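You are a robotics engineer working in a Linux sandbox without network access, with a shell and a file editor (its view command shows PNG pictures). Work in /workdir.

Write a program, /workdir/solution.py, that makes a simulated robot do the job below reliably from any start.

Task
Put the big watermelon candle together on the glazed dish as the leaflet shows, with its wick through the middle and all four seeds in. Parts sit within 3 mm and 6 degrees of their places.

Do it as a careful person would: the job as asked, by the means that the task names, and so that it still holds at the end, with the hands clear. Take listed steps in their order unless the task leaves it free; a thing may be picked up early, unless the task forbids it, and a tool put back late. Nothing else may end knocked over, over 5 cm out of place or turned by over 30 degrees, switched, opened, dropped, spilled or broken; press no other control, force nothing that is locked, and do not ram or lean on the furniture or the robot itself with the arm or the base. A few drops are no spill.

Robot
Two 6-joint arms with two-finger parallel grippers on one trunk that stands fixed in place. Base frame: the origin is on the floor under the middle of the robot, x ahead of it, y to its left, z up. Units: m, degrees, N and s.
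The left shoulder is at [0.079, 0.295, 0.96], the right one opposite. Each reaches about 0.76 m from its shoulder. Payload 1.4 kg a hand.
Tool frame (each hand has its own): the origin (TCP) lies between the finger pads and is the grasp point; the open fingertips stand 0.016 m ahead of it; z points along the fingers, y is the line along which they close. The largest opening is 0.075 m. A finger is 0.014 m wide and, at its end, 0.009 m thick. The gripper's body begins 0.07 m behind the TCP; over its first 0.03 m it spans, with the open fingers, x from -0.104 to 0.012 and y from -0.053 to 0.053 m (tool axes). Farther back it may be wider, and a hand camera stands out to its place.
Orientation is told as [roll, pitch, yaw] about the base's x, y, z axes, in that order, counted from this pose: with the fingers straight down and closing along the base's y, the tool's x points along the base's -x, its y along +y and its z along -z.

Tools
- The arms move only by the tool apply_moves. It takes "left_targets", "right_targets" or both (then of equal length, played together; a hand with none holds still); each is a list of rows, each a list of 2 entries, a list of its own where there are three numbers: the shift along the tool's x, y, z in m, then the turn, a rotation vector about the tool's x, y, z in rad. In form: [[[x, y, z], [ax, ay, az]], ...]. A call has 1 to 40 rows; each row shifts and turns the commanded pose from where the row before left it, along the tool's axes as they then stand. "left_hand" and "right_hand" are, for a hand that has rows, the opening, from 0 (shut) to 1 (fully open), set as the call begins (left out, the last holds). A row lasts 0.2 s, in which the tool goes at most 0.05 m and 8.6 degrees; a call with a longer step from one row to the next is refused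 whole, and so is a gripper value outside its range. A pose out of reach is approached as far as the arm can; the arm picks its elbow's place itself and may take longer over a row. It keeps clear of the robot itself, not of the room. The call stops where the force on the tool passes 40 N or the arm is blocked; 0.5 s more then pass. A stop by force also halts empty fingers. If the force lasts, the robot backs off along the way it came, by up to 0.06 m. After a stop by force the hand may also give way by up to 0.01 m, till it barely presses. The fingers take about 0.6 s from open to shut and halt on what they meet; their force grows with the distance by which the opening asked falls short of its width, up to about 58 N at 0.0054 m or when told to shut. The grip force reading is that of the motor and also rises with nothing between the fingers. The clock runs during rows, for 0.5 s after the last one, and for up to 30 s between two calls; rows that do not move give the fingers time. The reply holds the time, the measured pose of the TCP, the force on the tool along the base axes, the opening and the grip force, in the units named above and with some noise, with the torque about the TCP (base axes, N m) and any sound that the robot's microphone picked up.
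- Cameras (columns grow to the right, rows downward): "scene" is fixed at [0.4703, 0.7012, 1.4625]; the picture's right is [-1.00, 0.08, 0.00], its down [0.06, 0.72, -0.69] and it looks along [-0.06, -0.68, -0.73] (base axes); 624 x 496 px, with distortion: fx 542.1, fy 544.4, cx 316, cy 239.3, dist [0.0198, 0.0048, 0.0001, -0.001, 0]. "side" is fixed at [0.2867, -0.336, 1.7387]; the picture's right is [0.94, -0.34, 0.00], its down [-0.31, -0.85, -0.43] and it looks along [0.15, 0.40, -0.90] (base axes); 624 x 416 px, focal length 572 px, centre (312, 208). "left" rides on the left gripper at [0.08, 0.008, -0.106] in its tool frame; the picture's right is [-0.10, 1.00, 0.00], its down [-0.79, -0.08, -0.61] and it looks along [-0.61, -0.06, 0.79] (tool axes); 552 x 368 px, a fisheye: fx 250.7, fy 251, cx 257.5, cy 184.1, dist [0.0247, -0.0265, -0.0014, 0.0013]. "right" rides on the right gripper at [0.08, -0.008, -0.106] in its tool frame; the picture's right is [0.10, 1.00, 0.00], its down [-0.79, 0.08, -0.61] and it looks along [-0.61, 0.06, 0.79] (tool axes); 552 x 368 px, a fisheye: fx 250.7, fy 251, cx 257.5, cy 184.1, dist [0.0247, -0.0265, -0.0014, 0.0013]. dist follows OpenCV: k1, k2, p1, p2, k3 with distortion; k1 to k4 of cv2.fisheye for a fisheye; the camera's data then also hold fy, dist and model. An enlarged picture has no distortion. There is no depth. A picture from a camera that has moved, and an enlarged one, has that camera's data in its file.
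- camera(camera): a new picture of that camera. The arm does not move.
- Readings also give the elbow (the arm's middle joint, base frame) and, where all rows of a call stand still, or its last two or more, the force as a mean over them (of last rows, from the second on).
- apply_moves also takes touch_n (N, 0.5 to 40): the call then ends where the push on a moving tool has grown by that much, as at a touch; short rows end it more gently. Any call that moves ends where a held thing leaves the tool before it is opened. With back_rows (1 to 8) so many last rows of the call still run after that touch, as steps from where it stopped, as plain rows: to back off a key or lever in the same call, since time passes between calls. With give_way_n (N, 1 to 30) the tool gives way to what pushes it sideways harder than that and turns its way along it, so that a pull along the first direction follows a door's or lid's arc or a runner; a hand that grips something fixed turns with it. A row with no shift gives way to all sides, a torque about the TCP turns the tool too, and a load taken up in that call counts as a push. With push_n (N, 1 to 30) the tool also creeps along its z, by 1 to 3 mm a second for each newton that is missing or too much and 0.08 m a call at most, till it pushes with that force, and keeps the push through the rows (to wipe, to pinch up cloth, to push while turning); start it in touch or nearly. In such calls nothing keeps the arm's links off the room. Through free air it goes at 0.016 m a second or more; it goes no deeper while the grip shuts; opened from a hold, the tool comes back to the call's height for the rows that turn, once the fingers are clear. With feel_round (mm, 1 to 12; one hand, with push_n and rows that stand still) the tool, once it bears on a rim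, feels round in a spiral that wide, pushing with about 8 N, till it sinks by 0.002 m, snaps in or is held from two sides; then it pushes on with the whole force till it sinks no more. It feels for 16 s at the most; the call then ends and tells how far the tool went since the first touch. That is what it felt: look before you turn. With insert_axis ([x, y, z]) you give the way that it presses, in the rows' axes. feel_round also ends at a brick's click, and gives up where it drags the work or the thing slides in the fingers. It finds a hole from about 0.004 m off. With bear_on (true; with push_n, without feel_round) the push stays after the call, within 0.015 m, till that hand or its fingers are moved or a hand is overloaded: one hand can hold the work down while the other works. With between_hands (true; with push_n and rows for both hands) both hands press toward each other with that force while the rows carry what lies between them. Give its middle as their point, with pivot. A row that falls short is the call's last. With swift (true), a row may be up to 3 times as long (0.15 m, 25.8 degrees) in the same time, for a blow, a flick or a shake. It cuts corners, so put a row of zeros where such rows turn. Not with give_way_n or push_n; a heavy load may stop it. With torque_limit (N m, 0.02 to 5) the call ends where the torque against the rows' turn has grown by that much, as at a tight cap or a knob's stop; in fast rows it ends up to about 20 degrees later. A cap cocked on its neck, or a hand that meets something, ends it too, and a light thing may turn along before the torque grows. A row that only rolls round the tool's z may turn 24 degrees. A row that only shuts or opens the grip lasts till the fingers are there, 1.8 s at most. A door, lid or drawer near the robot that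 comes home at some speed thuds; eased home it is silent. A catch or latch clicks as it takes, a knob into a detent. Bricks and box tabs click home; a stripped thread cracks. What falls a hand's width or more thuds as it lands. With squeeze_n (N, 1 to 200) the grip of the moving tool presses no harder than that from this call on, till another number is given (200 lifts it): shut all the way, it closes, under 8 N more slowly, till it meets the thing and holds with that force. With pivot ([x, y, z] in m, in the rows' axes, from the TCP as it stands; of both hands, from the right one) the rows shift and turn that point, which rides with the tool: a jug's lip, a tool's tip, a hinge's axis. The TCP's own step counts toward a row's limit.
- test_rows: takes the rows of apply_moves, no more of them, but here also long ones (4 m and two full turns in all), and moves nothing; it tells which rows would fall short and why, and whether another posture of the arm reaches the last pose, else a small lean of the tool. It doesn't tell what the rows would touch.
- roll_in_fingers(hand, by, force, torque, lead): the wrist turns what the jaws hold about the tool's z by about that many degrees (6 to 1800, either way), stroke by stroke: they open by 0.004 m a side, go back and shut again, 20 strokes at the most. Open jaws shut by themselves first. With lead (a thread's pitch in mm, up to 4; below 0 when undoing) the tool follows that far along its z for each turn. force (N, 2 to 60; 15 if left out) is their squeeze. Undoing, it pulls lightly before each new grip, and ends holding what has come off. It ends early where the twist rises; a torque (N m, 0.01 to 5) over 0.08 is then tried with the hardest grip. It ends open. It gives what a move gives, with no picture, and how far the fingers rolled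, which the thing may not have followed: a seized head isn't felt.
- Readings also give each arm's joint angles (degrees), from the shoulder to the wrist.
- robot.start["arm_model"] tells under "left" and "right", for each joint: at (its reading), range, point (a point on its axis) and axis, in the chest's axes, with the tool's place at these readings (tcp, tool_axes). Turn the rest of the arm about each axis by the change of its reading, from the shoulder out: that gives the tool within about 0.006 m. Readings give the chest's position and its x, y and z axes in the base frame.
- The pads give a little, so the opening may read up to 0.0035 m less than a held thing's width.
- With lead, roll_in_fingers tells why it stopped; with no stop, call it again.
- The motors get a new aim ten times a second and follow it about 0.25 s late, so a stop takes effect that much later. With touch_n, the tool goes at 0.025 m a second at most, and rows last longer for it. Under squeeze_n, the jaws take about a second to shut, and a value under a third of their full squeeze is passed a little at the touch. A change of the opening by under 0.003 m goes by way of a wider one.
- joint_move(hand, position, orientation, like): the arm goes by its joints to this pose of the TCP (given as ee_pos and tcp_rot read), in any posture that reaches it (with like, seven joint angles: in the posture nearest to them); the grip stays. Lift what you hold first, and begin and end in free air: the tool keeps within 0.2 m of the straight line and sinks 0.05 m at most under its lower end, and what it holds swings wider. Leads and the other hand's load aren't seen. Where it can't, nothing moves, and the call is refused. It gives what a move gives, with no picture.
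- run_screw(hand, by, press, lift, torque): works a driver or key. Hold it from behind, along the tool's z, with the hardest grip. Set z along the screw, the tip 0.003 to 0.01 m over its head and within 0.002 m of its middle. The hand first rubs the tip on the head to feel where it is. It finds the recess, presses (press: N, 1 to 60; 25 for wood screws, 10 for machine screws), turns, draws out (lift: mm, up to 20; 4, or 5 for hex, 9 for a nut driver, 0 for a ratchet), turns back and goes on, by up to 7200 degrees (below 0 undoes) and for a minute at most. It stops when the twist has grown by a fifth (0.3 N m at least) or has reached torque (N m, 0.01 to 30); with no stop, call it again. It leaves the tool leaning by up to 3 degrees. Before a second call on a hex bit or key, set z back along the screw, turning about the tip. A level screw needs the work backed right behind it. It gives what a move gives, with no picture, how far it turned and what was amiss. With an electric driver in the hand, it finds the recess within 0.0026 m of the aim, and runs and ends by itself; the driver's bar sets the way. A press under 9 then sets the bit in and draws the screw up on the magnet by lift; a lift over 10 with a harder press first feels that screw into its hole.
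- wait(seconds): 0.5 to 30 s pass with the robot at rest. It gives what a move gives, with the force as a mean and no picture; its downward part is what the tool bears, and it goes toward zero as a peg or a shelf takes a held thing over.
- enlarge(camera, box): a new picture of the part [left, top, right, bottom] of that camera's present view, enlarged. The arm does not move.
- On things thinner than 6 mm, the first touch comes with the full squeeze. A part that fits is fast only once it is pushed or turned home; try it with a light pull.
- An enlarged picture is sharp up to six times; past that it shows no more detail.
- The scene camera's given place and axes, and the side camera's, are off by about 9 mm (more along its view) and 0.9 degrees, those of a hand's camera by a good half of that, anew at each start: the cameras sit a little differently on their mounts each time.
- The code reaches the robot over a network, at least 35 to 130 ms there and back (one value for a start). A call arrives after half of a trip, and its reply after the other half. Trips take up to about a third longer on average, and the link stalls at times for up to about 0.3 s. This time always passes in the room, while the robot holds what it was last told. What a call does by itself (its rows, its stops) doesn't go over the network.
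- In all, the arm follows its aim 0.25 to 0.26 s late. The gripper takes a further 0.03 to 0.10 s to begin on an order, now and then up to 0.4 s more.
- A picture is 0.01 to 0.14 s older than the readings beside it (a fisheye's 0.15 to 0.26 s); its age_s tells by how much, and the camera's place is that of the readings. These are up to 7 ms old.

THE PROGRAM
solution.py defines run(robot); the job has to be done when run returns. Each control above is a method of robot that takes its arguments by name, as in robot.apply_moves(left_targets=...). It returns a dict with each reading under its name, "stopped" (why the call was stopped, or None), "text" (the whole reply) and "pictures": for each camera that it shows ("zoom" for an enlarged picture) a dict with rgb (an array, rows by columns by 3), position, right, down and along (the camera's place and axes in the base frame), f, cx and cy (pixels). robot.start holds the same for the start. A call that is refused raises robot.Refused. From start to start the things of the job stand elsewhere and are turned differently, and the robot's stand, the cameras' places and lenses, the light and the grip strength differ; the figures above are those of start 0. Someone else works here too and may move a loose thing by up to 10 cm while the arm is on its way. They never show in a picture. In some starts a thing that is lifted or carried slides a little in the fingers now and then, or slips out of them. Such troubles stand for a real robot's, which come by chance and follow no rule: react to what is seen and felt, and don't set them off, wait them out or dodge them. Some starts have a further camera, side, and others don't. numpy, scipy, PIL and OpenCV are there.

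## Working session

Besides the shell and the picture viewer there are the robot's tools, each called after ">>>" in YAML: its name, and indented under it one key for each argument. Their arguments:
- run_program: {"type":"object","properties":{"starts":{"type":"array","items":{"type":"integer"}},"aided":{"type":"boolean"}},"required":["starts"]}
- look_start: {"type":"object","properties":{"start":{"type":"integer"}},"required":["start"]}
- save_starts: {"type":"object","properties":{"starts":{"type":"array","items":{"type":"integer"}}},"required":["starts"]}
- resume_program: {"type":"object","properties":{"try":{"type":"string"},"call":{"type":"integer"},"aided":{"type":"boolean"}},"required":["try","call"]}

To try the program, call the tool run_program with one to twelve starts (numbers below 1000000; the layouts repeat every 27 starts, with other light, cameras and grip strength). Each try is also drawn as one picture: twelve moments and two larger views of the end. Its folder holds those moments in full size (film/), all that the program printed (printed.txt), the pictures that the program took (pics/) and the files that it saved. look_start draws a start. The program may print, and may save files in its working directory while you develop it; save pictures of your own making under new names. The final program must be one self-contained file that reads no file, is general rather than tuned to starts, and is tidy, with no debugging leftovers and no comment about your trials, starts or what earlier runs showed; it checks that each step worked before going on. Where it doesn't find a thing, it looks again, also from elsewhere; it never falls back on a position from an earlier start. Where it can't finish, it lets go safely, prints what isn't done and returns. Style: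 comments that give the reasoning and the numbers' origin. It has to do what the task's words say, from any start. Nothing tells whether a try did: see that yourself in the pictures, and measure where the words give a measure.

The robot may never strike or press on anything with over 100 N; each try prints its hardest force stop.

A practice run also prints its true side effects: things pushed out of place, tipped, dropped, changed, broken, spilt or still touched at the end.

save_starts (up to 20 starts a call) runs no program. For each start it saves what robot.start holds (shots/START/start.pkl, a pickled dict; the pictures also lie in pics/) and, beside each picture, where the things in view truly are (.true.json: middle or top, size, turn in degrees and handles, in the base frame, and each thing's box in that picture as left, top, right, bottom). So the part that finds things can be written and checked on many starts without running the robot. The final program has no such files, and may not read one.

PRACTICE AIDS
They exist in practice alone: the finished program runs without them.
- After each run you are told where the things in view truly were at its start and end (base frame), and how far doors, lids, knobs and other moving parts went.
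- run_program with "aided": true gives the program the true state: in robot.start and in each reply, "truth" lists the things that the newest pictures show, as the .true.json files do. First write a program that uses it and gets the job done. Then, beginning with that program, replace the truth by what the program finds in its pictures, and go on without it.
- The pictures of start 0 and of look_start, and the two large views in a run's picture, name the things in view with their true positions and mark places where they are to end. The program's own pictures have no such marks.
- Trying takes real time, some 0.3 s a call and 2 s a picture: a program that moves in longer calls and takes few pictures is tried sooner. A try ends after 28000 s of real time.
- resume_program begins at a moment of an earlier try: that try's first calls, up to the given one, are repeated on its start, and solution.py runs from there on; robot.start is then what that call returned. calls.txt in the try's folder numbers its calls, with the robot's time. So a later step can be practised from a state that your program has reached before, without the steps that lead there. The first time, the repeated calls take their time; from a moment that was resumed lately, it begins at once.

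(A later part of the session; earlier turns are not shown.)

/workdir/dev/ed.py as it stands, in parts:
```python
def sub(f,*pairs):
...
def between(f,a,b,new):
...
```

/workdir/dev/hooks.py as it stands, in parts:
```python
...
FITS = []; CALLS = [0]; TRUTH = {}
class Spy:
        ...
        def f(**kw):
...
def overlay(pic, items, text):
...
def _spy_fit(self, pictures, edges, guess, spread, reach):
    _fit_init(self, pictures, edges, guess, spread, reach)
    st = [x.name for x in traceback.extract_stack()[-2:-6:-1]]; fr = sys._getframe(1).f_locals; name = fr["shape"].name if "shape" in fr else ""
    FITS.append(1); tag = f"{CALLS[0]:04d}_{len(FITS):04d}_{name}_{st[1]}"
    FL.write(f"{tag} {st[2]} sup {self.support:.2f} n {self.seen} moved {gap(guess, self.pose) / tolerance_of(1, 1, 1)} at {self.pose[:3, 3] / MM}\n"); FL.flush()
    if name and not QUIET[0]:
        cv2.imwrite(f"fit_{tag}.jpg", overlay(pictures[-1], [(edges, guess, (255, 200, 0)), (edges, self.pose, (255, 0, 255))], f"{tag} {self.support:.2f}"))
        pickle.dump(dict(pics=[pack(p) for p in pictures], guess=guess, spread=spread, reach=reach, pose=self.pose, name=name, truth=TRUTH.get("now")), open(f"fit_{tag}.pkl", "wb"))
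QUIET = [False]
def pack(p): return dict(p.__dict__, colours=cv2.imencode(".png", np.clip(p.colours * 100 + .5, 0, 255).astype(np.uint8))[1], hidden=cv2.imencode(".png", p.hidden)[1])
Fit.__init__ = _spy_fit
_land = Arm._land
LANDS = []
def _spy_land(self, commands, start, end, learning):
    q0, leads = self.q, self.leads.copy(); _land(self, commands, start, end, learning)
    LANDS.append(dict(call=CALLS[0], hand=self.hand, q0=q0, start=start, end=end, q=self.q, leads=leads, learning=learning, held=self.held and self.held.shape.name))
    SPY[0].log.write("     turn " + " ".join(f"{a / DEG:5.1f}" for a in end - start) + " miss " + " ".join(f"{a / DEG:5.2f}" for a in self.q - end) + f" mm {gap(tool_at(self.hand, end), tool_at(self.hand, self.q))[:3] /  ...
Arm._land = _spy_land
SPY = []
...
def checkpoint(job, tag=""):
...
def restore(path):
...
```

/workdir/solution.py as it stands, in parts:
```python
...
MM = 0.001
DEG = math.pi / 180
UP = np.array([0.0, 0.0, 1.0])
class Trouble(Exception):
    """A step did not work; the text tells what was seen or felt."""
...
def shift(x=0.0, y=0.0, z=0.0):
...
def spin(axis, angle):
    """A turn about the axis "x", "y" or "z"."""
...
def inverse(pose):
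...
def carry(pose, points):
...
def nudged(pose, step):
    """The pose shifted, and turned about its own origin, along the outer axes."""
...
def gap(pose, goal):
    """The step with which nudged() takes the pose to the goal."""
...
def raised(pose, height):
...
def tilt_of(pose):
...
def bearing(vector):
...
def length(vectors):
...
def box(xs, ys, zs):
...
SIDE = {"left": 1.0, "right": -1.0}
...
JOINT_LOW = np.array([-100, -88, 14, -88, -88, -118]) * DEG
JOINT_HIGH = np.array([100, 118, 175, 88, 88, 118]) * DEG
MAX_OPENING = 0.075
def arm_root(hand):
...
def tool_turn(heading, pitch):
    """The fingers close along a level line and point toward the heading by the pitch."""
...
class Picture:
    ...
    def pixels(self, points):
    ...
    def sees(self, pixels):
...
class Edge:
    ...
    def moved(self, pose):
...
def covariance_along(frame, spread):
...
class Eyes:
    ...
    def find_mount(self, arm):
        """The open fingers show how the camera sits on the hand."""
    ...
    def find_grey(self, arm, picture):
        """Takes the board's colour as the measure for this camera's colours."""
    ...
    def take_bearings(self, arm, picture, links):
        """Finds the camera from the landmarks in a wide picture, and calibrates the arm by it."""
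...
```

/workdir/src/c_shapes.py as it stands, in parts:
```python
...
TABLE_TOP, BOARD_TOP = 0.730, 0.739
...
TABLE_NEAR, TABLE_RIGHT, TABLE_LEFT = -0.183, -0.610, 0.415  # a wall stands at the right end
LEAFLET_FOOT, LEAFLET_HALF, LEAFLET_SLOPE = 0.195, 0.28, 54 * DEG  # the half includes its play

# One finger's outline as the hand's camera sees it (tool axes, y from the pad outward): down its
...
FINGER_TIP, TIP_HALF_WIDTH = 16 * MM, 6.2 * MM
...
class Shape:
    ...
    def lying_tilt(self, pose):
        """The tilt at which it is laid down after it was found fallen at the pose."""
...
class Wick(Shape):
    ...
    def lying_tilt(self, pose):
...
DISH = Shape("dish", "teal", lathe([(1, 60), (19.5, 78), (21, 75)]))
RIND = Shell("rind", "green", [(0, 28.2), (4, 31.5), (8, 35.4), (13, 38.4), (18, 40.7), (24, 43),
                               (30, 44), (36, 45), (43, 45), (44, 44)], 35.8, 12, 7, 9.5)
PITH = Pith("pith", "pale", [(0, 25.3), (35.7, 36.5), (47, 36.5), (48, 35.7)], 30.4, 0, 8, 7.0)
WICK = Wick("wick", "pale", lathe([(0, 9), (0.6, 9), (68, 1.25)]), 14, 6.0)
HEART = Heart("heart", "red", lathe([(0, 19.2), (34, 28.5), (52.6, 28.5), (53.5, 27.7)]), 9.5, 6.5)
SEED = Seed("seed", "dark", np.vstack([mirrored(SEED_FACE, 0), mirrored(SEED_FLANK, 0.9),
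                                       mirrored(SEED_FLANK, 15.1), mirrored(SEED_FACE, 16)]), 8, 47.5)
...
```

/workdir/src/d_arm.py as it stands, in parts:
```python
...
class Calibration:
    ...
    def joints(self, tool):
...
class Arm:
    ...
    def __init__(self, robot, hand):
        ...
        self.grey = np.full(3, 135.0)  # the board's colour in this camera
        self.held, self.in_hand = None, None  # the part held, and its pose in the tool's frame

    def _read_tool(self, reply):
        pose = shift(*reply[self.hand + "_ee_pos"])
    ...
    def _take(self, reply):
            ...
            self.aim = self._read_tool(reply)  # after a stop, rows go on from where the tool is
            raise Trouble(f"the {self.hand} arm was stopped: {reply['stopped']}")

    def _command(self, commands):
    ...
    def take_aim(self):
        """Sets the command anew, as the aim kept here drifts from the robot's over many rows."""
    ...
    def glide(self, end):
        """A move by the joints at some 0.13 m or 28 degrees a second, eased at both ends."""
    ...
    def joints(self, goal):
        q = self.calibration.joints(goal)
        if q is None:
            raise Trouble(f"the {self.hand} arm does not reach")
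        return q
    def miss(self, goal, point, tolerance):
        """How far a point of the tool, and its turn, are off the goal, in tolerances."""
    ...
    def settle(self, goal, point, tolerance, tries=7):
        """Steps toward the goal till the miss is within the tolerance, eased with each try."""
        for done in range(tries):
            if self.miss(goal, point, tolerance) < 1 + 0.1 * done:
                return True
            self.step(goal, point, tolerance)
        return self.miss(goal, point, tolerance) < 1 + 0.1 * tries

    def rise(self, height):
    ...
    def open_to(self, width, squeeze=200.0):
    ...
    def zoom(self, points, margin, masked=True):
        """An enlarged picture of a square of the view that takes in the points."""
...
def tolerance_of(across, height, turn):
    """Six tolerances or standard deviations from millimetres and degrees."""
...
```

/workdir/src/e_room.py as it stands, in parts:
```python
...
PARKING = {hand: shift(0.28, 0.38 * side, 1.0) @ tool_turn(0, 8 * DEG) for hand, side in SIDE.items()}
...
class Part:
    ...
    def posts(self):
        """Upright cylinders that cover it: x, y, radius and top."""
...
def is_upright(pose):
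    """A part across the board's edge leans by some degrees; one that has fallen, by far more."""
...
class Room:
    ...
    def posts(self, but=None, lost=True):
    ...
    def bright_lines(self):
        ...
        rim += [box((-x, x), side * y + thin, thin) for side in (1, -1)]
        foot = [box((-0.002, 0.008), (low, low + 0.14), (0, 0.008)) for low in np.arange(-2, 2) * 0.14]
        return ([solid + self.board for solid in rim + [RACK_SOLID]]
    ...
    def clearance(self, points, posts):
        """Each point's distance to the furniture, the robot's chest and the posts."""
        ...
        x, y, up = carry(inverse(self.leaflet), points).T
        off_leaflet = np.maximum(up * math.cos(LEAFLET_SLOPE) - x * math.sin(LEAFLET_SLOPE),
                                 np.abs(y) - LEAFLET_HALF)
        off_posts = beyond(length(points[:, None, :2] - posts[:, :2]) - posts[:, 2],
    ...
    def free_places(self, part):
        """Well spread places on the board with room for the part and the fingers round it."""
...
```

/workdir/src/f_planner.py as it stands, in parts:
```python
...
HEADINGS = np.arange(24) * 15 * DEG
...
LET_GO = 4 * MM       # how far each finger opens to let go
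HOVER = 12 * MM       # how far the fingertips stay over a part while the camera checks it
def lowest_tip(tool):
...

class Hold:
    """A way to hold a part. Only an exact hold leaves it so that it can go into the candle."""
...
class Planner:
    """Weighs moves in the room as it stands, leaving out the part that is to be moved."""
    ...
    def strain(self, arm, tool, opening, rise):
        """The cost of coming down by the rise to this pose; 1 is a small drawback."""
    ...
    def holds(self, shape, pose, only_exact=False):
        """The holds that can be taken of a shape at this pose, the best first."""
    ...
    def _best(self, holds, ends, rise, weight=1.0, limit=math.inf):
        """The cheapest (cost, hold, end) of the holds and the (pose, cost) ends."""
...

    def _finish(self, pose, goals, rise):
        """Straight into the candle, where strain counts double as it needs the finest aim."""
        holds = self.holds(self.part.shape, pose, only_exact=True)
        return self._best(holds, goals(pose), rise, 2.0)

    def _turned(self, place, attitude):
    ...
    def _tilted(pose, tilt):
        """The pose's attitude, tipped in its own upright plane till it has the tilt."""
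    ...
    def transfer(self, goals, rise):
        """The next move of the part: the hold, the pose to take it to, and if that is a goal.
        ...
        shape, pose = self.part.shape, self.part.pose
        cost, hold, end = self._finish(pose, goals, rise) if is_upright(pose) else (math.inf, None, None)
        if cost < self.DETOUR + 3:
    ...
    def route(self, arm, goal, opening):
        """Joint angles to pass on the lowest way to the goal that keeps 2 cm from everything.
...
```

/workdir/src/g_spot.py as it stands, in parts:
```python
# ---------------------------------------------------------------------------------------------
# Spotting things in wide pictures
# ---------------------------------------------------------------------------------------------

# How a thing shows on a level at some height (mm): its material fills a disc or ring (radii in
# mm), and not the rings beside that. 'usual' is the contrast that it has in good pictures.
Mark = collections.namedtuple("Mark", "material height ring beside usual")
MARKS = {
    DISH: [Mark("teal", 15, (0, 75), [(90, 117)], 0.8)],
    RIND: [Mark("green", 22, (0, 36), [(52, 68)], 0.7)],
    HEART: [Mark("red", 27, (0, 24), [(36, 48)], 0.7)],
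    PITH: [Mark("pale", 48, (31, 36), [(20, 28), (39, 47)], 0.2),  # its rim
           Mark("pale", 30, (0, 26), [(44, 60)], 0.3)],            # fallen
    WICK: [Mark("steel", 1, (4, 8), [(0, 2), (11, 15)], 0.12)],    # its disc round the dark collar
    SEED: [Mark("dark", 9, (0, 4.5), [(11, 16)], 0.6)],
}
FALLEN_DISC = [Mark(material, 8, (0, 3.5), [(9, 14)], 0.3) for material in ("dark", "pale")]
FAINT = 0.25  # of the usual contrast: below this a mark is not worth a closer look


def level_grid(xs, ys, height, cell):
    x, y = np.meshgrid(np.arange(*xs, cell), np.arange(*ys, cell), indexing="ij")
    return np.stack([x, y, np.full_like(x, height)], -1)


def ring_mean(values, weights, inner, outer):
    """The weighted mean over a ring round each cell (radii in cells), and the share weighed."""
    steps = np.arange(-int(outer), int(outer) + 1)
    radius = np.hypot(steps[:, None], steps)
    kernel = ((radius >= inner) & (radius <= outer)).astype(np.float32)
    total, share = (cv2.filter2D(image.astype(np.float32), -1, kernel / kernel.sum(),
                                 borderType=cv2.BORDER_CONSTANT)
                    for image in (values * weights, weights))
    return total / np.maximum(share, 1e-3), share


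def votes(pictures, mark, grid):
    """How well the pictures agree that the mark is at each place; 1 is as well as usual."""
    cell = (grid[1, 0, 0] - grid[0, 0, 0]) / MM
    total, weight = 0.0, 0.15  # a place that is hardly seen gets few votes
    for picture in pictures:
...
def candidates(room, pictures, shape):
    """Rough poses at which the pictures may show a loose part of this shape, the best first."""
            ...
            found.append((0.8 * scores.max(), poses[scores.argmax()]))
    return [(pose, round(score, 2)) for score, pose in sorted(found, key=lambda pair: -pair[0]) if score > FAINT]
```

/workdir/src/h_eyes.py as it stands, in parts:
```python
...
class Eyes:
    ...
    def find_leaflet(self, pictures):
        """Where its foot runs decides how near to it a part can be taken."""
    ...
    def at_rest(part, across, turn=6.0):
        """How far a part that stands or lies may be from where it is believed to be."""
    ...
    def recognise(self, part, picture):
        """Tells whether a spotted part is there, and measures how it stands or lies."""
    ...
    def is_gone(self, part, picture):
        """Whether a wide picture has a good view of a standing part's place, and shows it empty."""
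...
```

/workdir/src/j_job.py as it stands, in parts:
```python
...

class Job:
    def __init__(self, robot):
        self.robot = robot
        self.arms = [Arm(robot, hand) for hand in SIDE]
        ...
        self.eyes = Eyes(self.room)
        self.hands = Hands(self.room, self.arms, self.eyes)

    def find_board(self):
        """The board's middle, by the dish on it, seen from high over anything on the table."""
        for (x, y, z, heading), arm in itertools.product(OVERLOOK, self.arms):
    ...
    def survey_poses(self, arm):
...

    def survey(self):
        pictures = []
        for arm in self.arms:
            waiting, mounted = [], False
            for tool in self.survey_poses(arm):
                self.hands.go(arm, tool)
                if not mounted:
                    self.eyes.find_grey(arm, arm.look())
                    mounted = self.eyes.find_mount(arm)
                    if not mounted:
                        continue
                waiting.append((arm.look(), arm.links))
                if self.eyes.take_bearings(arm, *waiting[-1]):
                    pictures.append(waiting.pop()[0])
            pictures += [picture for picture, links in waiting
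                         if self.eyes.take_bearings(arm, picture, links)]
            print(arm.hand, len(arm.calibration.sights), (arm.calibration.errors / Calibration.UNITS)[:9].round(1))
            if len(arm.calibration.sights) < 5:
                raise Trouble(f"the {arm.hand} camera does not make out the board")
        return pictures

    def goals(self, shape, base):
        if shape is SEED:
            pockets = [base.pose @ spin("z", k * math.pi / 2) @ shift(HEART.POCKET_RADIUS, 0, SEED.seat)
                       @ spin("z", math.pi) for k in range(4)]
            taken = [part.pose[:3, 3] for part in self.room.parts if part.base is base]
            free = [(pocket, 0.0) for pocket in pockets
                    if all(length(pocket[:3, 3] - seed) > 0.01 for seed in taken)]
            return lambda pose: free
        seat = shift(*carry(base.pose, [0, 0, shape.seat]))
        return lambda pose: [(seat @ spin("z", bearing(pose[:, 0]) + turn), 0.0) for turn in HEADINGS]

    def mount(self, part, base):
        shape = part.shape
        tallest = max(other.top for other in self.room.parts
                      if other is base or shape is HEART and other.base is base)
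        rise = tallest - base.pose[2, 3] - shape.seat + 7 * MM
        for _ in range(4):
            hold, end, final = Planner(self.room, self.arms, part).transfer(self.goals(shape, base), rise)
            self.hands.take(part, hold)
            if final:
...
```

View /tmp/m.png

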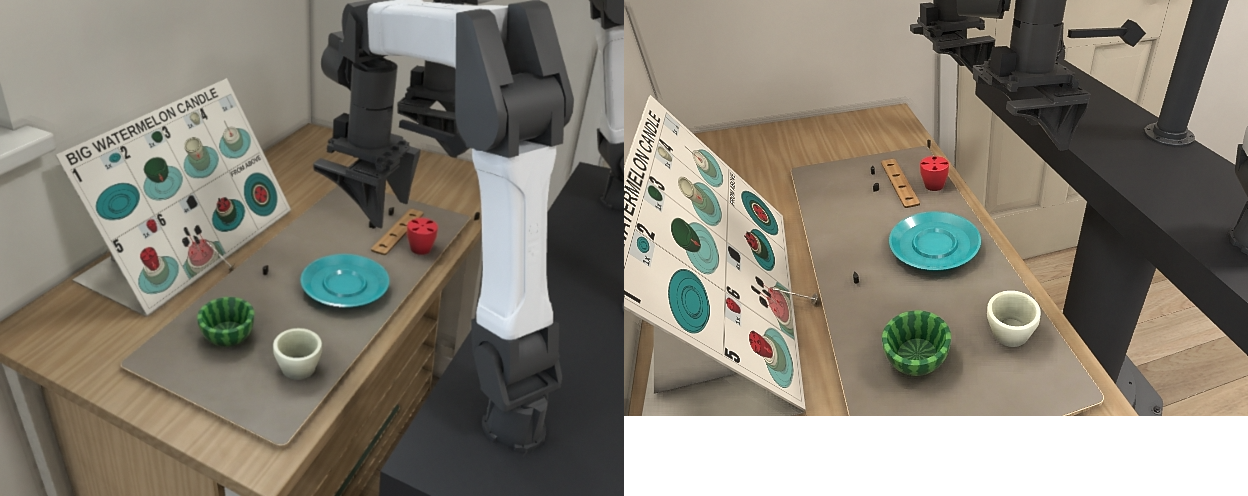

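```bash
cd /workdir/dev; python3 - <<'EOF'
from ed import *
sub('c_shapes.py','''LEAFLET_FOOT, LEAFLET_HALF, LEAFLET_SLOPE = 0.195, 0.28, 54 * DEG  # the half includes its play
''','''LEAFLET_FOOT, LEAFLET_HALF, LEAFLET_SLOPE = 0.195, 0.28, 60 * DEG  # the half includes its play
LEAFLET_LIP = 0.010  # its face would meet the table so far in front of where the wood is seen to end
''')
sub('e_room.py','up * math.cos(LEAFLET_SLOPE) - x * math.sin(LEAFLET_SLOPE),','''up * math.cos(LEAFLET_SLOPE)
                                 - (x + LEAFLET_LIP) * math.sin(LEAFLET_SLOPE),''','box((-0.002, 0.008), (low','box((-LEAFLET_LIP, 0.002), (low')
sub('d_arm.py','''        q = self.calibration.joints(goal)
        if q is None:
''','''        q = self.calibration.joints(goal)
        if q is None or (q < JOINT_LOW).any() or (q > JOINT_HIGH).any():
''','''        return self.miss(goal, point, tolerance) < 1 + 0.1 * tries
''','''        if self.miss(goal, point, tolerance) > 2.5:
            raise Trouble(f"the {self.hand} arm does not come to its aim")
''','''            if self.miss(goal, point, tolerance) < 1 + 0.1 * done:
                return True
''','''            if self.miss(goal, point, tolerance) < 1 + 0.1 * done:
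                return
''','''        self.held, self.in_hand = None, None  # the part held, and its pose in the tool's frame
''','''        self.held, self.in_hand = None, None  # the part held, and its pose in the tool's frame
        self.empty_below = 0.0                # the opening that tells that the part is gone
''','''            raise Trouble(f"the {self.hand} arm was stopped: {reply['stopped']}")
''','''        if self.held and self.opening < self.empty_below:
            part = self.drop()
            raise Trouble(f"the {part.shape.name} slipped out of the fingers")
        if reply["stopped"]:
            raise Trouble(f"the {self.hand} arm was stopped: {reply['stopped']}")

    def drop(self):
        """Notes that the part has left the fingers and is somewhere below."""
        part, self.held = self.held, None
        part.pose, part.lost = self.tool @ self.in_hand, True
        return part
''')
sub('f_planner.py','''    # Ways
''','''    def aside(self, arm):
        """Where the part in the arm's fingers is best put down, as it is or standing."""
        shape, pose = self.part.shape, arm.tool @ arm.in_hand
        hold = Hold(arm, inverse(arm.in_hand), arm.opening, None, False, 0.0)
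        attitudes = [(self._tilted(pose, 0), 0), (self._tilted(pose, shape.lying_tilt(pose)), 20)]
        ends = [(end, cost) for place in self.room.free_places(self.part)
                for attitude, cost in attitudes for end in self._turned(place, attitude)]
        end = self._best([hold], ends, HOVER)[2]
        if end is None:
            raise Trouble(f"there is no place to put the {shape.name} down")
        return end

    # Ways

    def viewpoints(self, point, distance, count):
        """Arms and poses that look at a point from different sides, the easiest first.

        With the point on the tool's axis, the camera sees it clear of the fingers.
        """
        options = []
        for arm, heading, pitch in itertools.product(self.arms, HEADINGS[::2], (0, 15, 30, 45, 60)):
            tool = shift(*point) @ tool_turn(heading, pitch * DEG) @ shift(z=-distance)
            cost = self.strain(arm, tool, MAX_OPENING, 0) + 4 * length(gap(arm.tool, tool) * [1, 1, 1, .1, .1, .1])
            if cost < math.inf and self.clearance(arm, tool, MAX_OPENING) > 0.015:
                options.append((cost + is_parked(arm), arm, tool))
        eyes = []
        for _, arm, tool in sorted(options, key=lambda option: option[0]):
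            eye = (tool @ arm.calibration.mount)[:3, 3]
            if len(eyes) < count and all(length(eye - other) > 0.1 for other in eyes):
                eyes.append(eye)
                yield arm, tool
''','''class Hold:''','''def is_parked(arm):
    return length(gap(arm.tool, PARKING[arm.hand])[:3]) < 0.06


class Hold:''','''    def _finish(self, pose, goals, rise):''','''    def finish(self, pose, goals, rise):''','self._finish(','self.finish(')
open('/workdir/src/i_hands.py','w').write('''# ---------------------------------------------------------------------------------------------
# Taking and putting
# ---------------------------------------------------------------------------------------------

TIPS = (0, 0, FINGER_TIP)
PADS = shift(z=12.5 * MM)  # where the pads bear on a part
SQUEEZE = {RIND: 25, PITH: 25, WICK: 10, HEART: 25, SEED: 12}


class Hands:
    def __init__(self, room, arms, eyes):
        self.room, self.arms, self.eyes = room, arms, eyes

    def go(self, arm, goal):
        """Takes an arm to a pose in free air; the other arm first gets out of its way."""
        for other in self.arms:
            if other is not arm:
                self.park(other)
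        self._travel(arm, goal)

    def park(self, arm):
        if not is_parked(arm):
            self._travel(arm, PARKING[arm.hand])

    def _travel(self, arm, goal):
        for q in Planner(self.room, self.arms, arm.held).route(arm, goal, arm.opening):
            arm.glide(q)

    def look(self, arm):
        """A wide picture. It renews the calibration here, and shows if anything has been moved."""
        picture = arm.look()
        self.eyes.take_bearings(arm, picture, arm.links)
        for part in self.room.parts[1:]:
            if part.base is None and not part.lost and self.eyes.is_gone(part, picture):
                part.lost = True
        return picture

    def views(self, point, distance, count):
        """Brings a hand's camera to look at the point from one side after another."""
        for arm, tool in Planner(self.room, self.arms).viewpoints(point, distance, count):
            if arm.opening < MAX_OPENING - 5 * MM:
                arm.open_to(MAX_OPENING)
            self.go(arm, tool)
            yield arm

    # Taking

    def _refit(self, part, picture, spread, reach):
        """Measures again a part that is at rest; gives how uncertain its pose then still is."""
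        fit = self.eyes.fit(part, picture, spread, reach)
        if fit.support < 0.55:
            part.checked = False
            raise Trouble(f"the {part.shape.name} is not where it was seen")
        part.pose = fit.pose
        return fit.covariance

    def take(self, part, hold):
        arm = hold.arm
        arm.take_aim()
        arm.open_to(hold.opening)
        rise = part.top + HOVER - lowest_tip(part.pose @ hold.grip)
        self.go(arm, raised(part.pose @ hold.grip, rise))
        self.look(arm)
        for other in self.room.parts:
            if other.lost:
                raise Trouble(f"the {other.shape.name} is no longer where it was")
        doubt = self._refit(part, arm.zoom(part.solid, 8 * MM), self.eyes.at_rest(part, 4), 5 * MM)
        arm.settle(raised(part.pose @ hold.grip, rise), TIPS, tolerance_of(3, 8, 3))
        arm.settle(part.pose @ hold.grip, TIPS, tolerance_of(2.2, 1.5, 2.5))
        doubt += np.diag(tolerance_of(0.6, 0.3, 0.2) ** 2)  # what the short move may hide
        self._refit(part, arm.zoom(part.solid, 6 * MM), doubt, 2.5 * MM)
        arm.settle(part.pose @ hold.grip, TIPS, tolerance_of(2.7, 1.8, 3))
        arm.open_to(0, SQUEEZE[part.shape])
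        # The pads give by up to 3.5 mm.
        if not max(0.4 * MM, hold.width - 4.5 * MM) < arm.opening < hold.width + 3 * MM:
            part.checked = False
            raise Trouble(f"the fingers shut to {arm.opening / MM:.1f} mm on the {part.shape.name}")
        # The pads centre and square the part; along them it stays as it was seen.
        off = gap(PADS, inverse(arm.tool) @ part.pose @ hold.grip @ PADS) * [1, 0, 1, 0, 1, 0]
        arm.held, arm.in_hand = part, nudged(PADS, off) @ inverse(hold.grip @ PADS)
        arm.empty_below = max(0.3 * MM, 0.4 * arm.opening)
        part.base = None
        arm.rise(0.02)
        self._check_held(arm, arm.zoom(carry(arm.tool @ arm.in_hand, part.shape.solid), 5 * MM))

    def _check_held(self, arm, picture):
        """Measures how the part lies in the fingers, in which it may slide and swing."""
        part = arm.held
        part.pose = arm.tool @ arm.in_hand
        # It slides along the pads and swings about them, a rim also across them. The wick's
        # little disc tells its distance too poorly to show a slide.
        pads = arm.tool @ PADS
        slide = 0.1 * MM if part.shape is WICK else 1.5 * MM
        spread = covariance_along(pads, [slide, 0.5 * MM, slide, 2.5 * DEG, 3 * DEG, 1.5 * DEG])
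        lever = np.eye(6)
        lever[:3, 3:] = np.cross(np.eye(3), part.pose[:3, 3] - pads[:3, 3]).T
        spread = lever @ spread @ lever.T
        fit = self.eyes.fit(part, picture, spread, 4 * MM)
        if fit.support < 0.7:  # it may have slid much farther than it usually does
            fit = max(fit, self.eyes.fit(part, picture, 16 * spread, 10 * MM), key=lambda f: f.support)
        if fit.support < 0.4:
            raise Trouble(f"the {part.shape.name} is not in the fingers as it was")
        part.pose = fit.pose
        arm.in_hand = inverse(arm.tool) @ fit.pose

    # Putting

    def _line_up(self, arm, seat, height, base):
        """Holds the part over its seat on the base, as one picture shows them both."""
        part, foot = arm.held, arm.in_hand[:3, 3]
        arm.settle(raised(base.pose @ seat, height) @ inverse(arm.in_hand), foot, tolerance_of(2.5, 3, 2.5))
        part.pose = arm.tool @ arm.in_hand
        picture = arm.zoom(np.vstack([part.solid, base.solid]), 3 * MM)
        self._check_held(arm, picture)
        self._refit(base, picture, self.eyes.at_rest(base, 3), 4 * MM)
        arm.settle(raised(base.pose @ seat, height) @ inverse(arm.in_hand), foot, tolerance_of(0.9, 3, 2))

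    def _lower(self, arm, end):
        """Lowers the part till it bears; gives how far over the end it then is.

        The forces read are too rough to feel so light a touch. But the joints are soft: when the
        part bears, the hand stays behind its command, with a newton or two.
        """
        foot, tolerance = arm.in_hand[:3, 3], tolerance_of(0.7, 2, 1.5)
        for _ in range(7):
            before = gap(end, arm.tool @ arm.in_hand)[2]
            height = 10 * MM if before > 20 * MM else min(before - 4 * MM, -1 * MM)
            arm.step(raised(end, height) @ inverse(arm.in_hand), foot, tolerance, free=False)
            after = gap(end, arm.tool @ arm.in_hand)[2]
            if before - after < 1.3 * MM or after < -8 * MM:
                break
        return after

    def put(self, arm, end, rise, base):
        """Puts the part into the candle, coming down by the rise."""
        part, seat = arm.held, inverse(base.pose) @ end
        self.go(arm, raised(end, rise) @ inverse(arm.in_hand))
        for _ in range(3):
            # The wick's foot is seen against the floor that it is to stand on only when near it.
            for height in (rise, 10 * MM) if part.shape is WICK else (rise,):
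                self._line_up(arm, seat, height, base)
            # Whatever a part can catch on is 5 mm or more over its seat; the wick may have slid.
            short = self._lower(arm, base.pose @ seat)
            if short < (12 if part.shape is WICK else 3.5) * MM:
                part.base = base
                self.let_go(arm, base.pose @ seat)
                return
            arm.rise(rise - short)
        raise Trouble(f"the {part.shape.name} stops {short / MM:.0f} mm short of its place")

    def put_down(self, arm, end):
        part = arm.held
        self.go(arm, raised(end, HOVER) @ inverse(arm.in_hand))
        arm.settle(raised(end, HOVER) @ inverse(arm.in_hand), arm.in_hand[:3, 3], tolerance_of(4, 4, 2.5))
        self._lower(arm, end)
        part.checked = False
        self.let_go(arm, end)

    def let_go(self, arm, pose):
        part, arm.held = arm.held, None
        part.pose = pose
        self.withdraw(arm, part.top)

    def withdraw(self, arm, top):
        """Opens the fingers a little, and rises till they are over the height."""
        arm.open_to(arm.opening + 2 * LET_GO + 1 * MM)
        for _ in range(3):
            if lowest_tip(arm.tool) < top + HOVER / 2:
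                arm.rise(top + HOVER - lowest_tip(arm.tool))


''')
between('j_job.py','    def survey(self):',None,'''    def survey(self):
        """Calibrates both arms; gives wide pictures of everything on the table."""
        pictures = []
        for arm in self.arms:
            waiting, mounted = [], bool(arm.calibration.sights)
            arm.open_to(MAX_OPENING)
            for tool in self.survey_poses(arm):
                self.hands.go(arm, tool)
                if not mounted:
                    self.eyes.find_grey(arm, arm.look())
                    mounted = self.eyes.find_mount(arm)
                    if not mounted:
                        continue
                waiting.append((arm.look(), arm.links))
                if self.eyes.take_bearings(arm, *waiting[-1]):
                    pictures.append(waiting.pop()[0])
            pictures += [picture for picture, links in waiting
                         if self.eyes.take_bearings(arm, picture, links)]
            if len(arm.calibration.sights) < 5:
                raise Trouble(f"the {arm.hand} camera does not make out the board")
        return pictures

    # Finding the parts

    def parts_of(self, shape):
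        return [part for part in self.room.parts if part.shape is shape]

    def take_stock(self):
        """Spots the parts, the big ones first, as they hide the small ones."""
        pictures = self.survey()
        for shape in (RIND, HEART, PITH):
            self.leads[shape] = candidates(self.room, pictures, shape)
            for pose in self.leads[shape]:
                part = Part(shape, pose)
                whole = [each for each in pictures if each.sees(each.pixels(part.solid)).mean() > 0.9]
                whole.sort(key=lambda picture: length(picture.eye - part.middle))
                if any(self.eyes.recognise(part, picture) for picture in whole[:3]):
                    self.room.parts.append(part)
                    break
        self.eyes.find_leaflet(pictures)
        for shape in (SEED, WICK):
            self.leads[shape] = candidates(self.room, pictures, shape)
            for _ in range(min(len(self.leads[shape]), ORDER.count(shape))):
                self.room.parts.append(Part(shape, self.leads[shape].pop(0)))

    def examine(self, part):
        """Looks closely at a part that is only spotted, if need be from a second side."""
        for arm in self.hands.views(part.middle, 0.055 + part.shape.radius + part.shape.height / 4, 2):
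            self.hands.look(arm)
            if self.eyes.recognise(part, arm.zoom(part.solid, 8 * MM + 0.3 * part.shape.radius)):
                part.lost = False
                return True
        return False

    def _leads(self, shape, lost):
        """Where to look for a part: round where it was lost, then ever more widely."""
        if lost is not None:
            place = lost.middle * [1, 1, 0] + BOARD_TOP * UP
            pictures = [self.hands.look(arm) for arm in self.hands.views(place, 0.15, 4)]
            near = [pose for pose in candidates(self.room, pictures, shape)
                    if length(pose[:3, 3] - place) < 0.25]
            yield from near[:3]
        leads, self.leads[shape] = self.leads[shape], []
        yield from leads[:3]
        yield from candidates(self.room, self.survey(), shape)[:4]

    def search(self, shape, lost=None):
        """Finds a part of this shape that is not on the map."""
        for pose in self._leads(shape, lost):
            part = Part(shape, pose)
            self.room.parts.append(part)
            try:
                found = self.examine(part)
            finally:
                self.room.parts.remove(part)
            if found:
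                self.room.parts = [each for each in self.room.parts if each is not lost] + [part]
                return
        raise Trouble(f"the {shape.name} is not found")

    def bring_map_up_to_date(self, shape):
        """Sees to it that no part is missing, and that those of this shape are measured."""
        for _ in range(12):
            lost = [part for part in self.room.parts if part.lost]
            missing = [each for each in ORDER if len(self.parts_of(each)) < ORDER.count(each)]
            unchecked = [part for part in self.parts_of(shape) if not part.checked]
            if lost:
                self.search(lost[0].shape, lost[0])
            elif missing:
                self.search(missing[0])
            elif unchecked:
                part = min(unchecked, key=lambda part: length(part.middle - self.busy_arm().tool[:3, 3]))
                part.lost = not self.examine(part)
            else:
                return
        raise Trouble("the parts are not where they are seen")

    # Building

    def busy_arm(self):
        return min(self.arms, key=is_parked)

    def goals(self, shape, base):
        """A function that lists the (pose, cost) places on the base for a part at some pose."""
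        seat = shift(*carry(base.pose, [0, 0, shape.seat]))

        def cost(yaw):
            # A hand turns by 90 degrees either way, so pockets in line with an arm are best filled.
            return (shape is HEART) * sum(
                math.sin(2 * (yaw - bearing(seat[:3, 3] - arm_root(hand)))) ** 2 for hand in SIDE)

        return lambda pose: [(seat @ spin("z", yaw), cost(yaw)) for yaw in bearing(pose[:, 0]) + HEADINGS]

    def next_seed(self, heart, rise):
        """The seed and pocket to begin with, so that all pairs together are easiest."""
        seeds = self.parts_of(SEED)
        pockets = [heart.pose @ spin("z", k * math.pi / 2) @ shift(HEART.POCKET_RADIUS, 0, SEED.seat)
                   @ spin("z", math.pi) for k in range(4)]
        pockets = [pocket for pocket in pockets if all(
            length(gap(pocket, seed.pose)[:3]) > 0.01 for seed in seeds if seed.base)]
        costs = {}
        for seed in (seed for seed in seeds if seed.base is None):
            planner = Planner(self.room, self.arms, seed)
            costs[seed] = [planner.finish(seed.pose, lambda _, pocket=pocket: [(pocket, 0)], rise)[0]
                           for pocket in pockets]
        pairings = [list(zip(costs, order)) for order in itertools.permutations(range(len(pockets)))]
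        pairs = min(pairings, key=lambda pairs: sum(min(costs[seed][k], 15) for seed, k in pairs))
        seed, k = min(pairs, key=lambda pair: min(costs[pair[0]][pair[1]], 15)
                      + 20 * length(pair[0].middle - self.busy_arm().tool[:3, 3]))
        return seed, lambda _: [(pockets[k], 0)]

    def move_one(self, shape, base):
        """Moves a loose part of the shape onto the base, or to a place on the way there."""
        in_the_way = [base] + (self.parts_of(WICK) if shape is HEART else [])
        rise = max(part.top for part in in_the_way) - base.pose[2, 3] - shape.seat + 7 * MM
        if shape is SEED:
            part, goals = self.next_seed(base, rise)
        else:
            part, goals = self.parts_of(shape)[0], self.goals(shape, base)
        hold, end, final = Planner(self.room, self.arms, part).transfer(goals, rise)
        self.hands.take(part, hold)
        if final:
            self.hands.put(hold.arm, end, rise, base)
            self.check_seat(part, hold.arm)
        else:
            self.hands.put_down(hold.arm, end)

    def check_seat(self, part, arm):
        """Measures a part that has just been let go against its base; if it is off, it is loose."""
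        base, seat = part.base, inverse(part.base.pose) @ part.pose
        picture = arm.zoom(np.vstack([part.solid, base.solid]), 3 * MM)
        fit = self.eyes.fit(base, picture, self.eyes.at_rest(base, 2), 3 * MM)
        if fit.support > 0.55:
            base.pose = fit.pose
        part.pose = base.pose @ seat
        spread = tolerance_of(1.5, 0.3 if part.shape is WICK else 2, 3)
        fit = self.eyes.fit(part, picture, spread, 4 * MM)
        off = gap(part.pose, fit.pose)
        print(" ", part.shape.name, f"{fit.support:.2f}", off / tolerance_of(1, 1, 1))
        # The task allows 3 mm and 6 degrees; the measure itself is good to a sixth of that.
        if fit.support < 0.55 or length(off[:3]) > 3.5 * MM or length(off[3:]) > 6 * DEG:
            part.base, part.checked = None, False
            raise Trouble(f"the {part.shape.name} does not sit in its place")
        part.pose = fit.pose
        if part.shape is HEART:
            self.parts_of(WICK)[0].base = part

    def recover(self):
        """After a step has failed: nothing in the fingers, and these clear of everything."""
        for arm in self.arms:
            if arm.held:
                self.hands.put_down(arm, Planner(self.room, self.arms, arm.held).aside(arm))
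            elif not is_parked(arm):
                near = [top for x, y, radius, top in self.room.posts()
                        if length(arm.tool[:2, 3] - [x, y]) < radius + 0.05]
                self.hands.withdraw(arm, max(near, default=BOARD_TOP))

    def build(self):
        for step, shape in enumerate(ORDER):
            base = self.parts_of(BASES[shape])[0]
            for attempt in itertools.count():
                if sum(part.base is not None for part in self.room.parts) > step:
                    break
                if attempt == 10:
                    raise Trouble(f"the {shape.name} could not be put in")
                try:
                    if self.upset:
                        self.recover()
                        self.upset = False
                    self.bring_map_up_to_date(shape)
                    self.move_one(shape, base)
                except Trouble as trouble:
                    print(trouble)
                    self.upset = True
''')
sub('j_job.py','''

class Job:''','''# The leaflet's steps after the dish, which is there already, and what each part goes on.
ORDER = [RIND, PITH, WICK, HEART] + [SEED] * 4
BASES = {RIND: DISH, PITH: RIND, WICK: PITH, HEART: PITH, SEED: HEART}


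class Job:''','''        self.hands = Hands(self.room, self.arms, self.eyes)
''','''        self.hands = Hands(self.room, self.arms, self.eyes)
        self.leads = {}     # for each shape, further places where it may have been spotted
        self.upset = False  # whether the last step failed halfway
''')
sub('g_spot.py','[(pose, round(score, 2)) for score','[pose for score')
sub('f_planner.py','''        holds = self.holds(self.part.shape, pose, only_exact=True)
''','''        holds = self.holds(self.part.shape, pose, only_exact=True) if is_upright(pose) else []
''','''self.finish(pose, goals, rise) if is_upright(pose) else (math.inf, None, None)''','self.finish(pose, goals, rise)')
EOF
cat > run_dev.py <<'EOF'
RESUME = None
_move_one = Job.move_one
def _spy_move(self, shape, base):
    SPY[0].log.write(f"== move {shape.name}\n"); return _move_one(self, shape, base)
Job.move_one = _spy_move
_update = Job.bring_map_up_to_date
def _spy_update(self, shape): checkpoint(self); return _update(self, shape)
Job.bring_map_up_to_date = _spy_update
_recover = Job.recover
def _spy_recover(self): checkpoint(self); return _recover(self)
Job.recover = _spy_recover
_survey = Job.survey
def _spy_survey(self):
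    pictures = _survey(self)
    if not os.path.exists("survey.pkl"): pickle.dump(dict(pics=[pack(p) for p in pictures], board=self.room.board, truth=TRUTH.get("all")), open("survey.pkl", "wb"))
    return pictures
Job.survey = _spy_survey
_print = print
def print(*a): _print(CALLS[0], *a); SPY[0].log.write("== " + " ".join(map(str, a)) + "\n")
import os
@guarded
def run(robot):
    robot = Spy(robot)
    if RESUME: job = restore(RESUME)
    else: job = Job(robot); job.take_stock()
    job.build()
    for arm in job.arms: job.hands.park(arm)
EOF
python3 - <<'EOF'
from ed import *
sub('/workdir/dev/hooks.py','''    if name and not QUIET[0]:
''','''    if name and not QUIET[0] and st[1] != "recognise":
''','''Fit.__init__ = _spy_fit
''','''Fit.__init__ = _spy_fit
_recognise = Eyes.recognise
def _spy_recognise(self, part, picture):
    guess = part.pose; ok = _recognise(self, part, picture); tag = f"{CALLS[0]:04d}_{len(FITS):04d}_{part.shape.name}_recognise"
    cv2.imwrite(f"fit_{tag}.jpg", overlay(picture, [(part.shape.edges, guess, (255, 200, 0)), (part.shape.edges, part.pose, (255, 0, 255))], f"{tag} {ok} {tilt_of(part.pose) / DEG:.0f}"))
    pickle.dump(dict(pics=[pack(picture)], guess=guess, pose=part.pose, name=part.shape.name, truth=TRUTH.get("now"), ok=ok), open(f"fit_{tag}.pkl", "wb")); return ok
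Eyes.recognise = _spy_recognise
''')
EOF
cd ..; dev/build.sh run_dev.py; python3 -m pyflakes solution.py 2>&1 | head
```

```text
2136 solution.py
python3.13: No module named pyflakes
```

>>> run_program:
  starts: [1,3,4,24]
  aided: true

```text
start 1: the program ran to its end; ended at 808 s after 365 calls; force stops 0; side effects: none; picture: runs/019_start1/film.png
truly, at the start (base frame, m): wax rind shell middle [0.512, 0.333, 0.761], turned 52.0 degrees; wax pith shell middle [0.389, 0.228, 0.763], turned 1.0 degrees; short wick middle [0.447, -0.022, 0.773], turned 68.0 degrees; wax melon heart middle [0.533, 0.001, 0.766], turned 59.0 degrees; wax seed middle [0.47, -0.087, 0.747], turned -99.0 degrees; wax seed middle [0.512, -0.116, 0.747], turned 144.0 degrees; wax seed middle [0.346, -0.166, 0.747], turned 10.0 degrees; wax seed middle [0.307, -0.213, 0.747], turned -77.0 degrees; glazed candle dish middle [0.385, 0.08, 0.749], turned -90.0 degrees; melon board middle [0.435, 0.08, 0.737], turned -90.0 degrees
truly, at the end (base frame, m): wax rind shell middle [0.387, 0.08, 0.771], turned 52.0 degrees; wax pith shell middle [0.387, 0.08, 0.78], turned -1.0 degrees; short wick middle [0.387, 0.081, 0.796], turned 76.0 degrees; wax melon heart middle [0.387, 0.081, 0.789], turned 89.0 degrees; wax seed middle [0.375, 0.092, 0.819], turned 151.0 degrees; wax seed middle [0.384, 0.073, 0.819], turned 91.0 degrees; wax seed middle [0.398, 0.065, 0.819], turned -38.0 degrees; wax seed middle [0.307, -0.213, 0.747], turned -77.0 degrees; glazed candle dish middle [0.385, 0.08, 0.749], turned -90.0 degrees; melon board middle [0.435, 0.08, 0.737], turned -90.0 degrees
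75   rind 0.90 [ 0.8 -0.5 -0.   0.   0.1 -1.1]
101   pith 0.96 [ 1.  -0.8 -0.6  0.2  0.1 -0.9]
133   wick 0.89 [ 0.9 -0.9  0.2 -1.   0.9  0.4]
159   heart 0.92 [-0.6 -0.4 -0.1 -0.  -0.2 -0.2]
196   seed 0.41 [ 0.4  0.5 -0.5  1.6  5.5 -6.8]
196 the seed does not sit in its place
232   seed 0.78 [ 1.7 -2.8  0.2 11.4  3.  -1.4]
232 the seed does not sit in its place
262   seed 0.78 [ 1.1  1.3  1.2 -1.5 14.2  4.2]
262 the seed does not sit in its place
279 there is no free way for the right arm
297 there is no free way for the right arm
309 there is no free way for the right arm
323 there is no free way for the right arm
333 there is no free way for the right arm
353 there is no free way for the right arm
365 there is no free way for the right arm
365 EXC Trouble('the seed could not be put in') at call 365 build:2029<run:2135<run:2092

start 3: the program ran to its end; ended at 1000 s after 410 calls; force stops 0; side effects: none; picture: runs/019_start3/film.png
truly, at the start (base frame, m): wax rind shell middle [0.537, 0.178, 0.761], turned -68.0 degrees; wax pith shell middle [0.325, 0.366, 0.763], turned 58.0 degrees; short wick middle [0.538, 0.264, 0.773], turned 89.0 degrees; wax melon heart middle [0.526, -0.097, 0.766], turned 51.0 degrees; wax seed middle [0.551, 0.019, 0.747], turned -163.0 degrees; wax seed middle [0.285, -0.022, 0.747], turned 118.0 degrees; wax seed middle [0.359, -0.202, 0.747], turned 20.0 degrees; wax seed middle [0.376, -0.262, 0.747], turned 167.0 degrees; glazed candle dish middle [0.385, 0.08, 0.749], turned -90.0 degrees; melon board middle [0.435, 0.08, 0.737], turned -90.0 degrees; melon leaflet middle [0.72, 0.08, 0.863], turned -90.0 degrees
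truly, at the end (base frame, m): wax rind shell middle [0.386, 0.08, 0.771], turned -67.0 degrees; wax pith shell middle [0.387, 0.08, 0.78], turned 61.0 degrees; short wick middle [0.387, 0.08, 0.796], turned -150.0 degrees; wax melon heart middle [0.387, 0.08, 0.789], turned -78.0 degrees; wax seed middle [0.379, 0.065, 0.819], turned -112.0 degrees; wax seed middle [0.306, 0.003, 0.742], turned 84.0 degrees; wax seed middle [0.437, -0.289, 0.737], turned -132.0 degrees; wax seed middle [0.403, 0.07, 0.817], turned -33.0 degrees; glazed candle dish middle [0.385, 0.08, 0.749], turned -90.0 degrees; melon board middle [0.435, 0.08, 0.737], turned -90.0 degrees
75   rind 0.96 [ 1.  -0.9 -0.2  0.  -0.1  0.9]
99   pith 0.92 [ 0.3 -0.9 -0.5  0.3  0.  -0.9]
131   wick 0.82 [ 1.8 -1.3  0.2 -1.3  0.9 -0. ]
164   heart 0.81 [ 1.1 -0.6  0.6 -0.7 -0.4  1.4]
186 the seed is not where it was seen
231   seed 0.59 [ 0.2  0.8  2.   5.3 12.   2.8]
231 the seed does not sit in its place
260   seed 0.60 [ -1.9   1.2  -0.3   4.    8.6 -10.2]
260 the seed does not sit in its place
318 the seed is not in the fingers as it was
375   seed 0.78 [ 4.2 -2.4  4.8  0.2  2.1 -2. ]
375 the seed does not sit in its place
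406 there is no free way for the right arm
407 there is no free way for the right arm
408 there is no free way for the right arm
409 there is no free way for the right arm
410 there is no free way for the right arm
410 EXC Trouble('the seed could not be put in') at call 410 build:2029<run:2135<run:2092

start 4: the program ran to its end; ended at 1113 s after 456 calls; force stops 0; side effects: none; picture: runs/019_start4/film.png
truly, at the start (base frame, m): wax rind shell middle [0.539, 0.325, 0.761], turned -54.0 degrees; wax pith shell middle [0.368, 0.327, 0.763], turned 36.0 degrees; short wick middle [0.323, 0.229, 0.773], turned 36.0 degrees; wax melon heart middle [0.543, 0.181, 0.766], turned 119.0 degrees; wax seed middle [0.564, 0.116, 0.747], turned -78.0 degrees; wax seed middle [0.5, -0.028, 0.747], turned -173.0 degrees; wax seed middle [0.332, -0.149, 0.747], turned -127.0 degrees; wax seed middle [0.419, -0.217, 0.747], turned 6.0 degrees; glazed candle dish middle [0.385, 0.08, 0.749], turned -90.0 degrees; melon board middle [0.435, 0.08, 0.737], turned -90.0 degrees
truly, at the end (base frame, m): wax rind shell middle [0.385, 0.078, 0.771], turned -43.0 degrees; wax pith shell middle [0.384, 0.077, 0.78], turned 35.0 degrees; short wick middle [0.384, 0.077, 0.796], turned 32.0 degrees; wax melon heart middle [0.384, 0.077, 0.789], turned -76.0 degrees; wax seed middle [0.564, 0.116, 0.747], turned -78.0 degrees; wax seed middle [0.5, -0.028, 0.747], turned -173.0 degrees; wax seed middle [0.332, -0.149, 0.747], turned -127.0 degrees; wax seed middle [0.365, 0.084, 0.82], turned 133.0 degrees; glazed candle dish middle [0.385, 0.08, 0.749], turned -90.0 degrees; melon board middle [0.435, 0.08, 0.737], turned -90.0 degrees; melon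 leaflet middle [0.72, 0.08, 0.863], turned -90.0 degrees
66 the rind slipped out of the fingers
96 the rind slipped out of the fingers
138   rind 0.92 [ 0.2 -0.  -0.2  0.1  0.1  2.1]
161   pith 0.90 [ 0.1 -0.4 -0.5  0.2 -0.1 -0.5]
191   wick 0.80 [ 2.1 -0.1 -0.1 -0.2 -0.7  3. ]
219   heart 0.69 [ 0.   0.4  0.5  0.2 -0.8  0.1]
259   seed 0.52 [ 2.4 -0.1  0.5  0.3  3.1 -8.1]
259 the seed does not sit in its place
280 there is no free way for the right arm
312 the fingers shut to 0.0 mm on the seed
333 there is no free way for the right arm
345 there is no free way for the right arm
358 there is no free way for the right arm
384 the fingers shut to 0.0 mm on the seed
403 the seed is not where it was seen
424 the fingers shut to 0.0 mm on the seed
456 the fingers shut to 0.1 mm on the seed
456 EXC Trouble('the seed could not be put in') at call 456 build:2029<run:2135<run:2092

start 24: the program ran to its end; ended at 452 s after 179 calls; force stops 0; side effects: none; picture: runs/019_start24/film.png
truly, at the start (base frame, m): wax rind shell middle [0.491, 0.224, 0.761], turned 28.0 degrees; wax pith shell middle [0.313, 0.291, 0.763], turned 169.0 degrees; short wick middle [0.452, 0.129, 0.773], turned -53.0 degrees; wax melon heart middle [0.487, -0.081, 0.766], turned -24.0 degrees; wax seed middle [0.442, 0.025, 0.747], turned -28.0 degrees; wax seed middle [0.285, -0.022, 0.747], turned -130.0 degrees; wax seed middle [0.403, -0.186, 0.747], turned -60.0 degrees; wax seed middle [0.346, -0.206, 0.747], turned -34.0 degrees; glazed candle dish middle [0.335, 0.13, 0.749], turned -90.0 degrees; melon board middle [0.385, 0.13, 0.737], turned -90.0 degrees; melon leaflet middle [0.666, 0.144, 0.863], turned -91.0 degrees
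truly, at the end (base frame, m): wax rind shell middle [0.336, 0.129, 0.771], turned -152.0 degrees; wax pith shell middle [0.337, 0.129, 0.78], turned 171.0 degrees; short wick middle [0.452, 0.129, 0.773], turned -53.0 degrees; wax melon heart middle [0.487, -0.081, 0.766], turned -25.0 degrees; wax seed middle [0.442, 0.025, 0.747], turned -28.0 degrees; wax seed middle [0.285, -0.022, 0.747], turned -130.0 degrees; wax seed middle [0.403, -0.186, 0.747], turned -60.0 degrees; wax seed middle [0.346, -0.206, 0.747], turned -34.0 degrees; glazed candle dish middle [0.335, 0.13, 0.749], turned -90.0 degrees; melon board middle [0.385, 0.13, 0.737], turned -90.0 degrees; melon leaflet middle [0.666, 0.144, 0.863], turned -91.0 degrees
71   rind 0.91 [ 1.2 -0.8 -0.3  0.2  0.5  2.3]
96   pith 0.55 [ 0.5 -0.3 -0.4  0.3  1.1  4. ]
96 the pith does not sit in its place
113 there is no free way for the left arm
122 there is no free way for the left arm
129 there is no free way for the left arm
138 there is no free way for the left arm
147 there is no free way for the left arm
154 there is no free way for the left arm
163 there is no free way for the left arm
172 there is no free way for the left arm
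179 there is no free way for the left arm
179 EXC Trouble('the pith could not be put in') at call 179 build:2029<run:2135<run:2092
```

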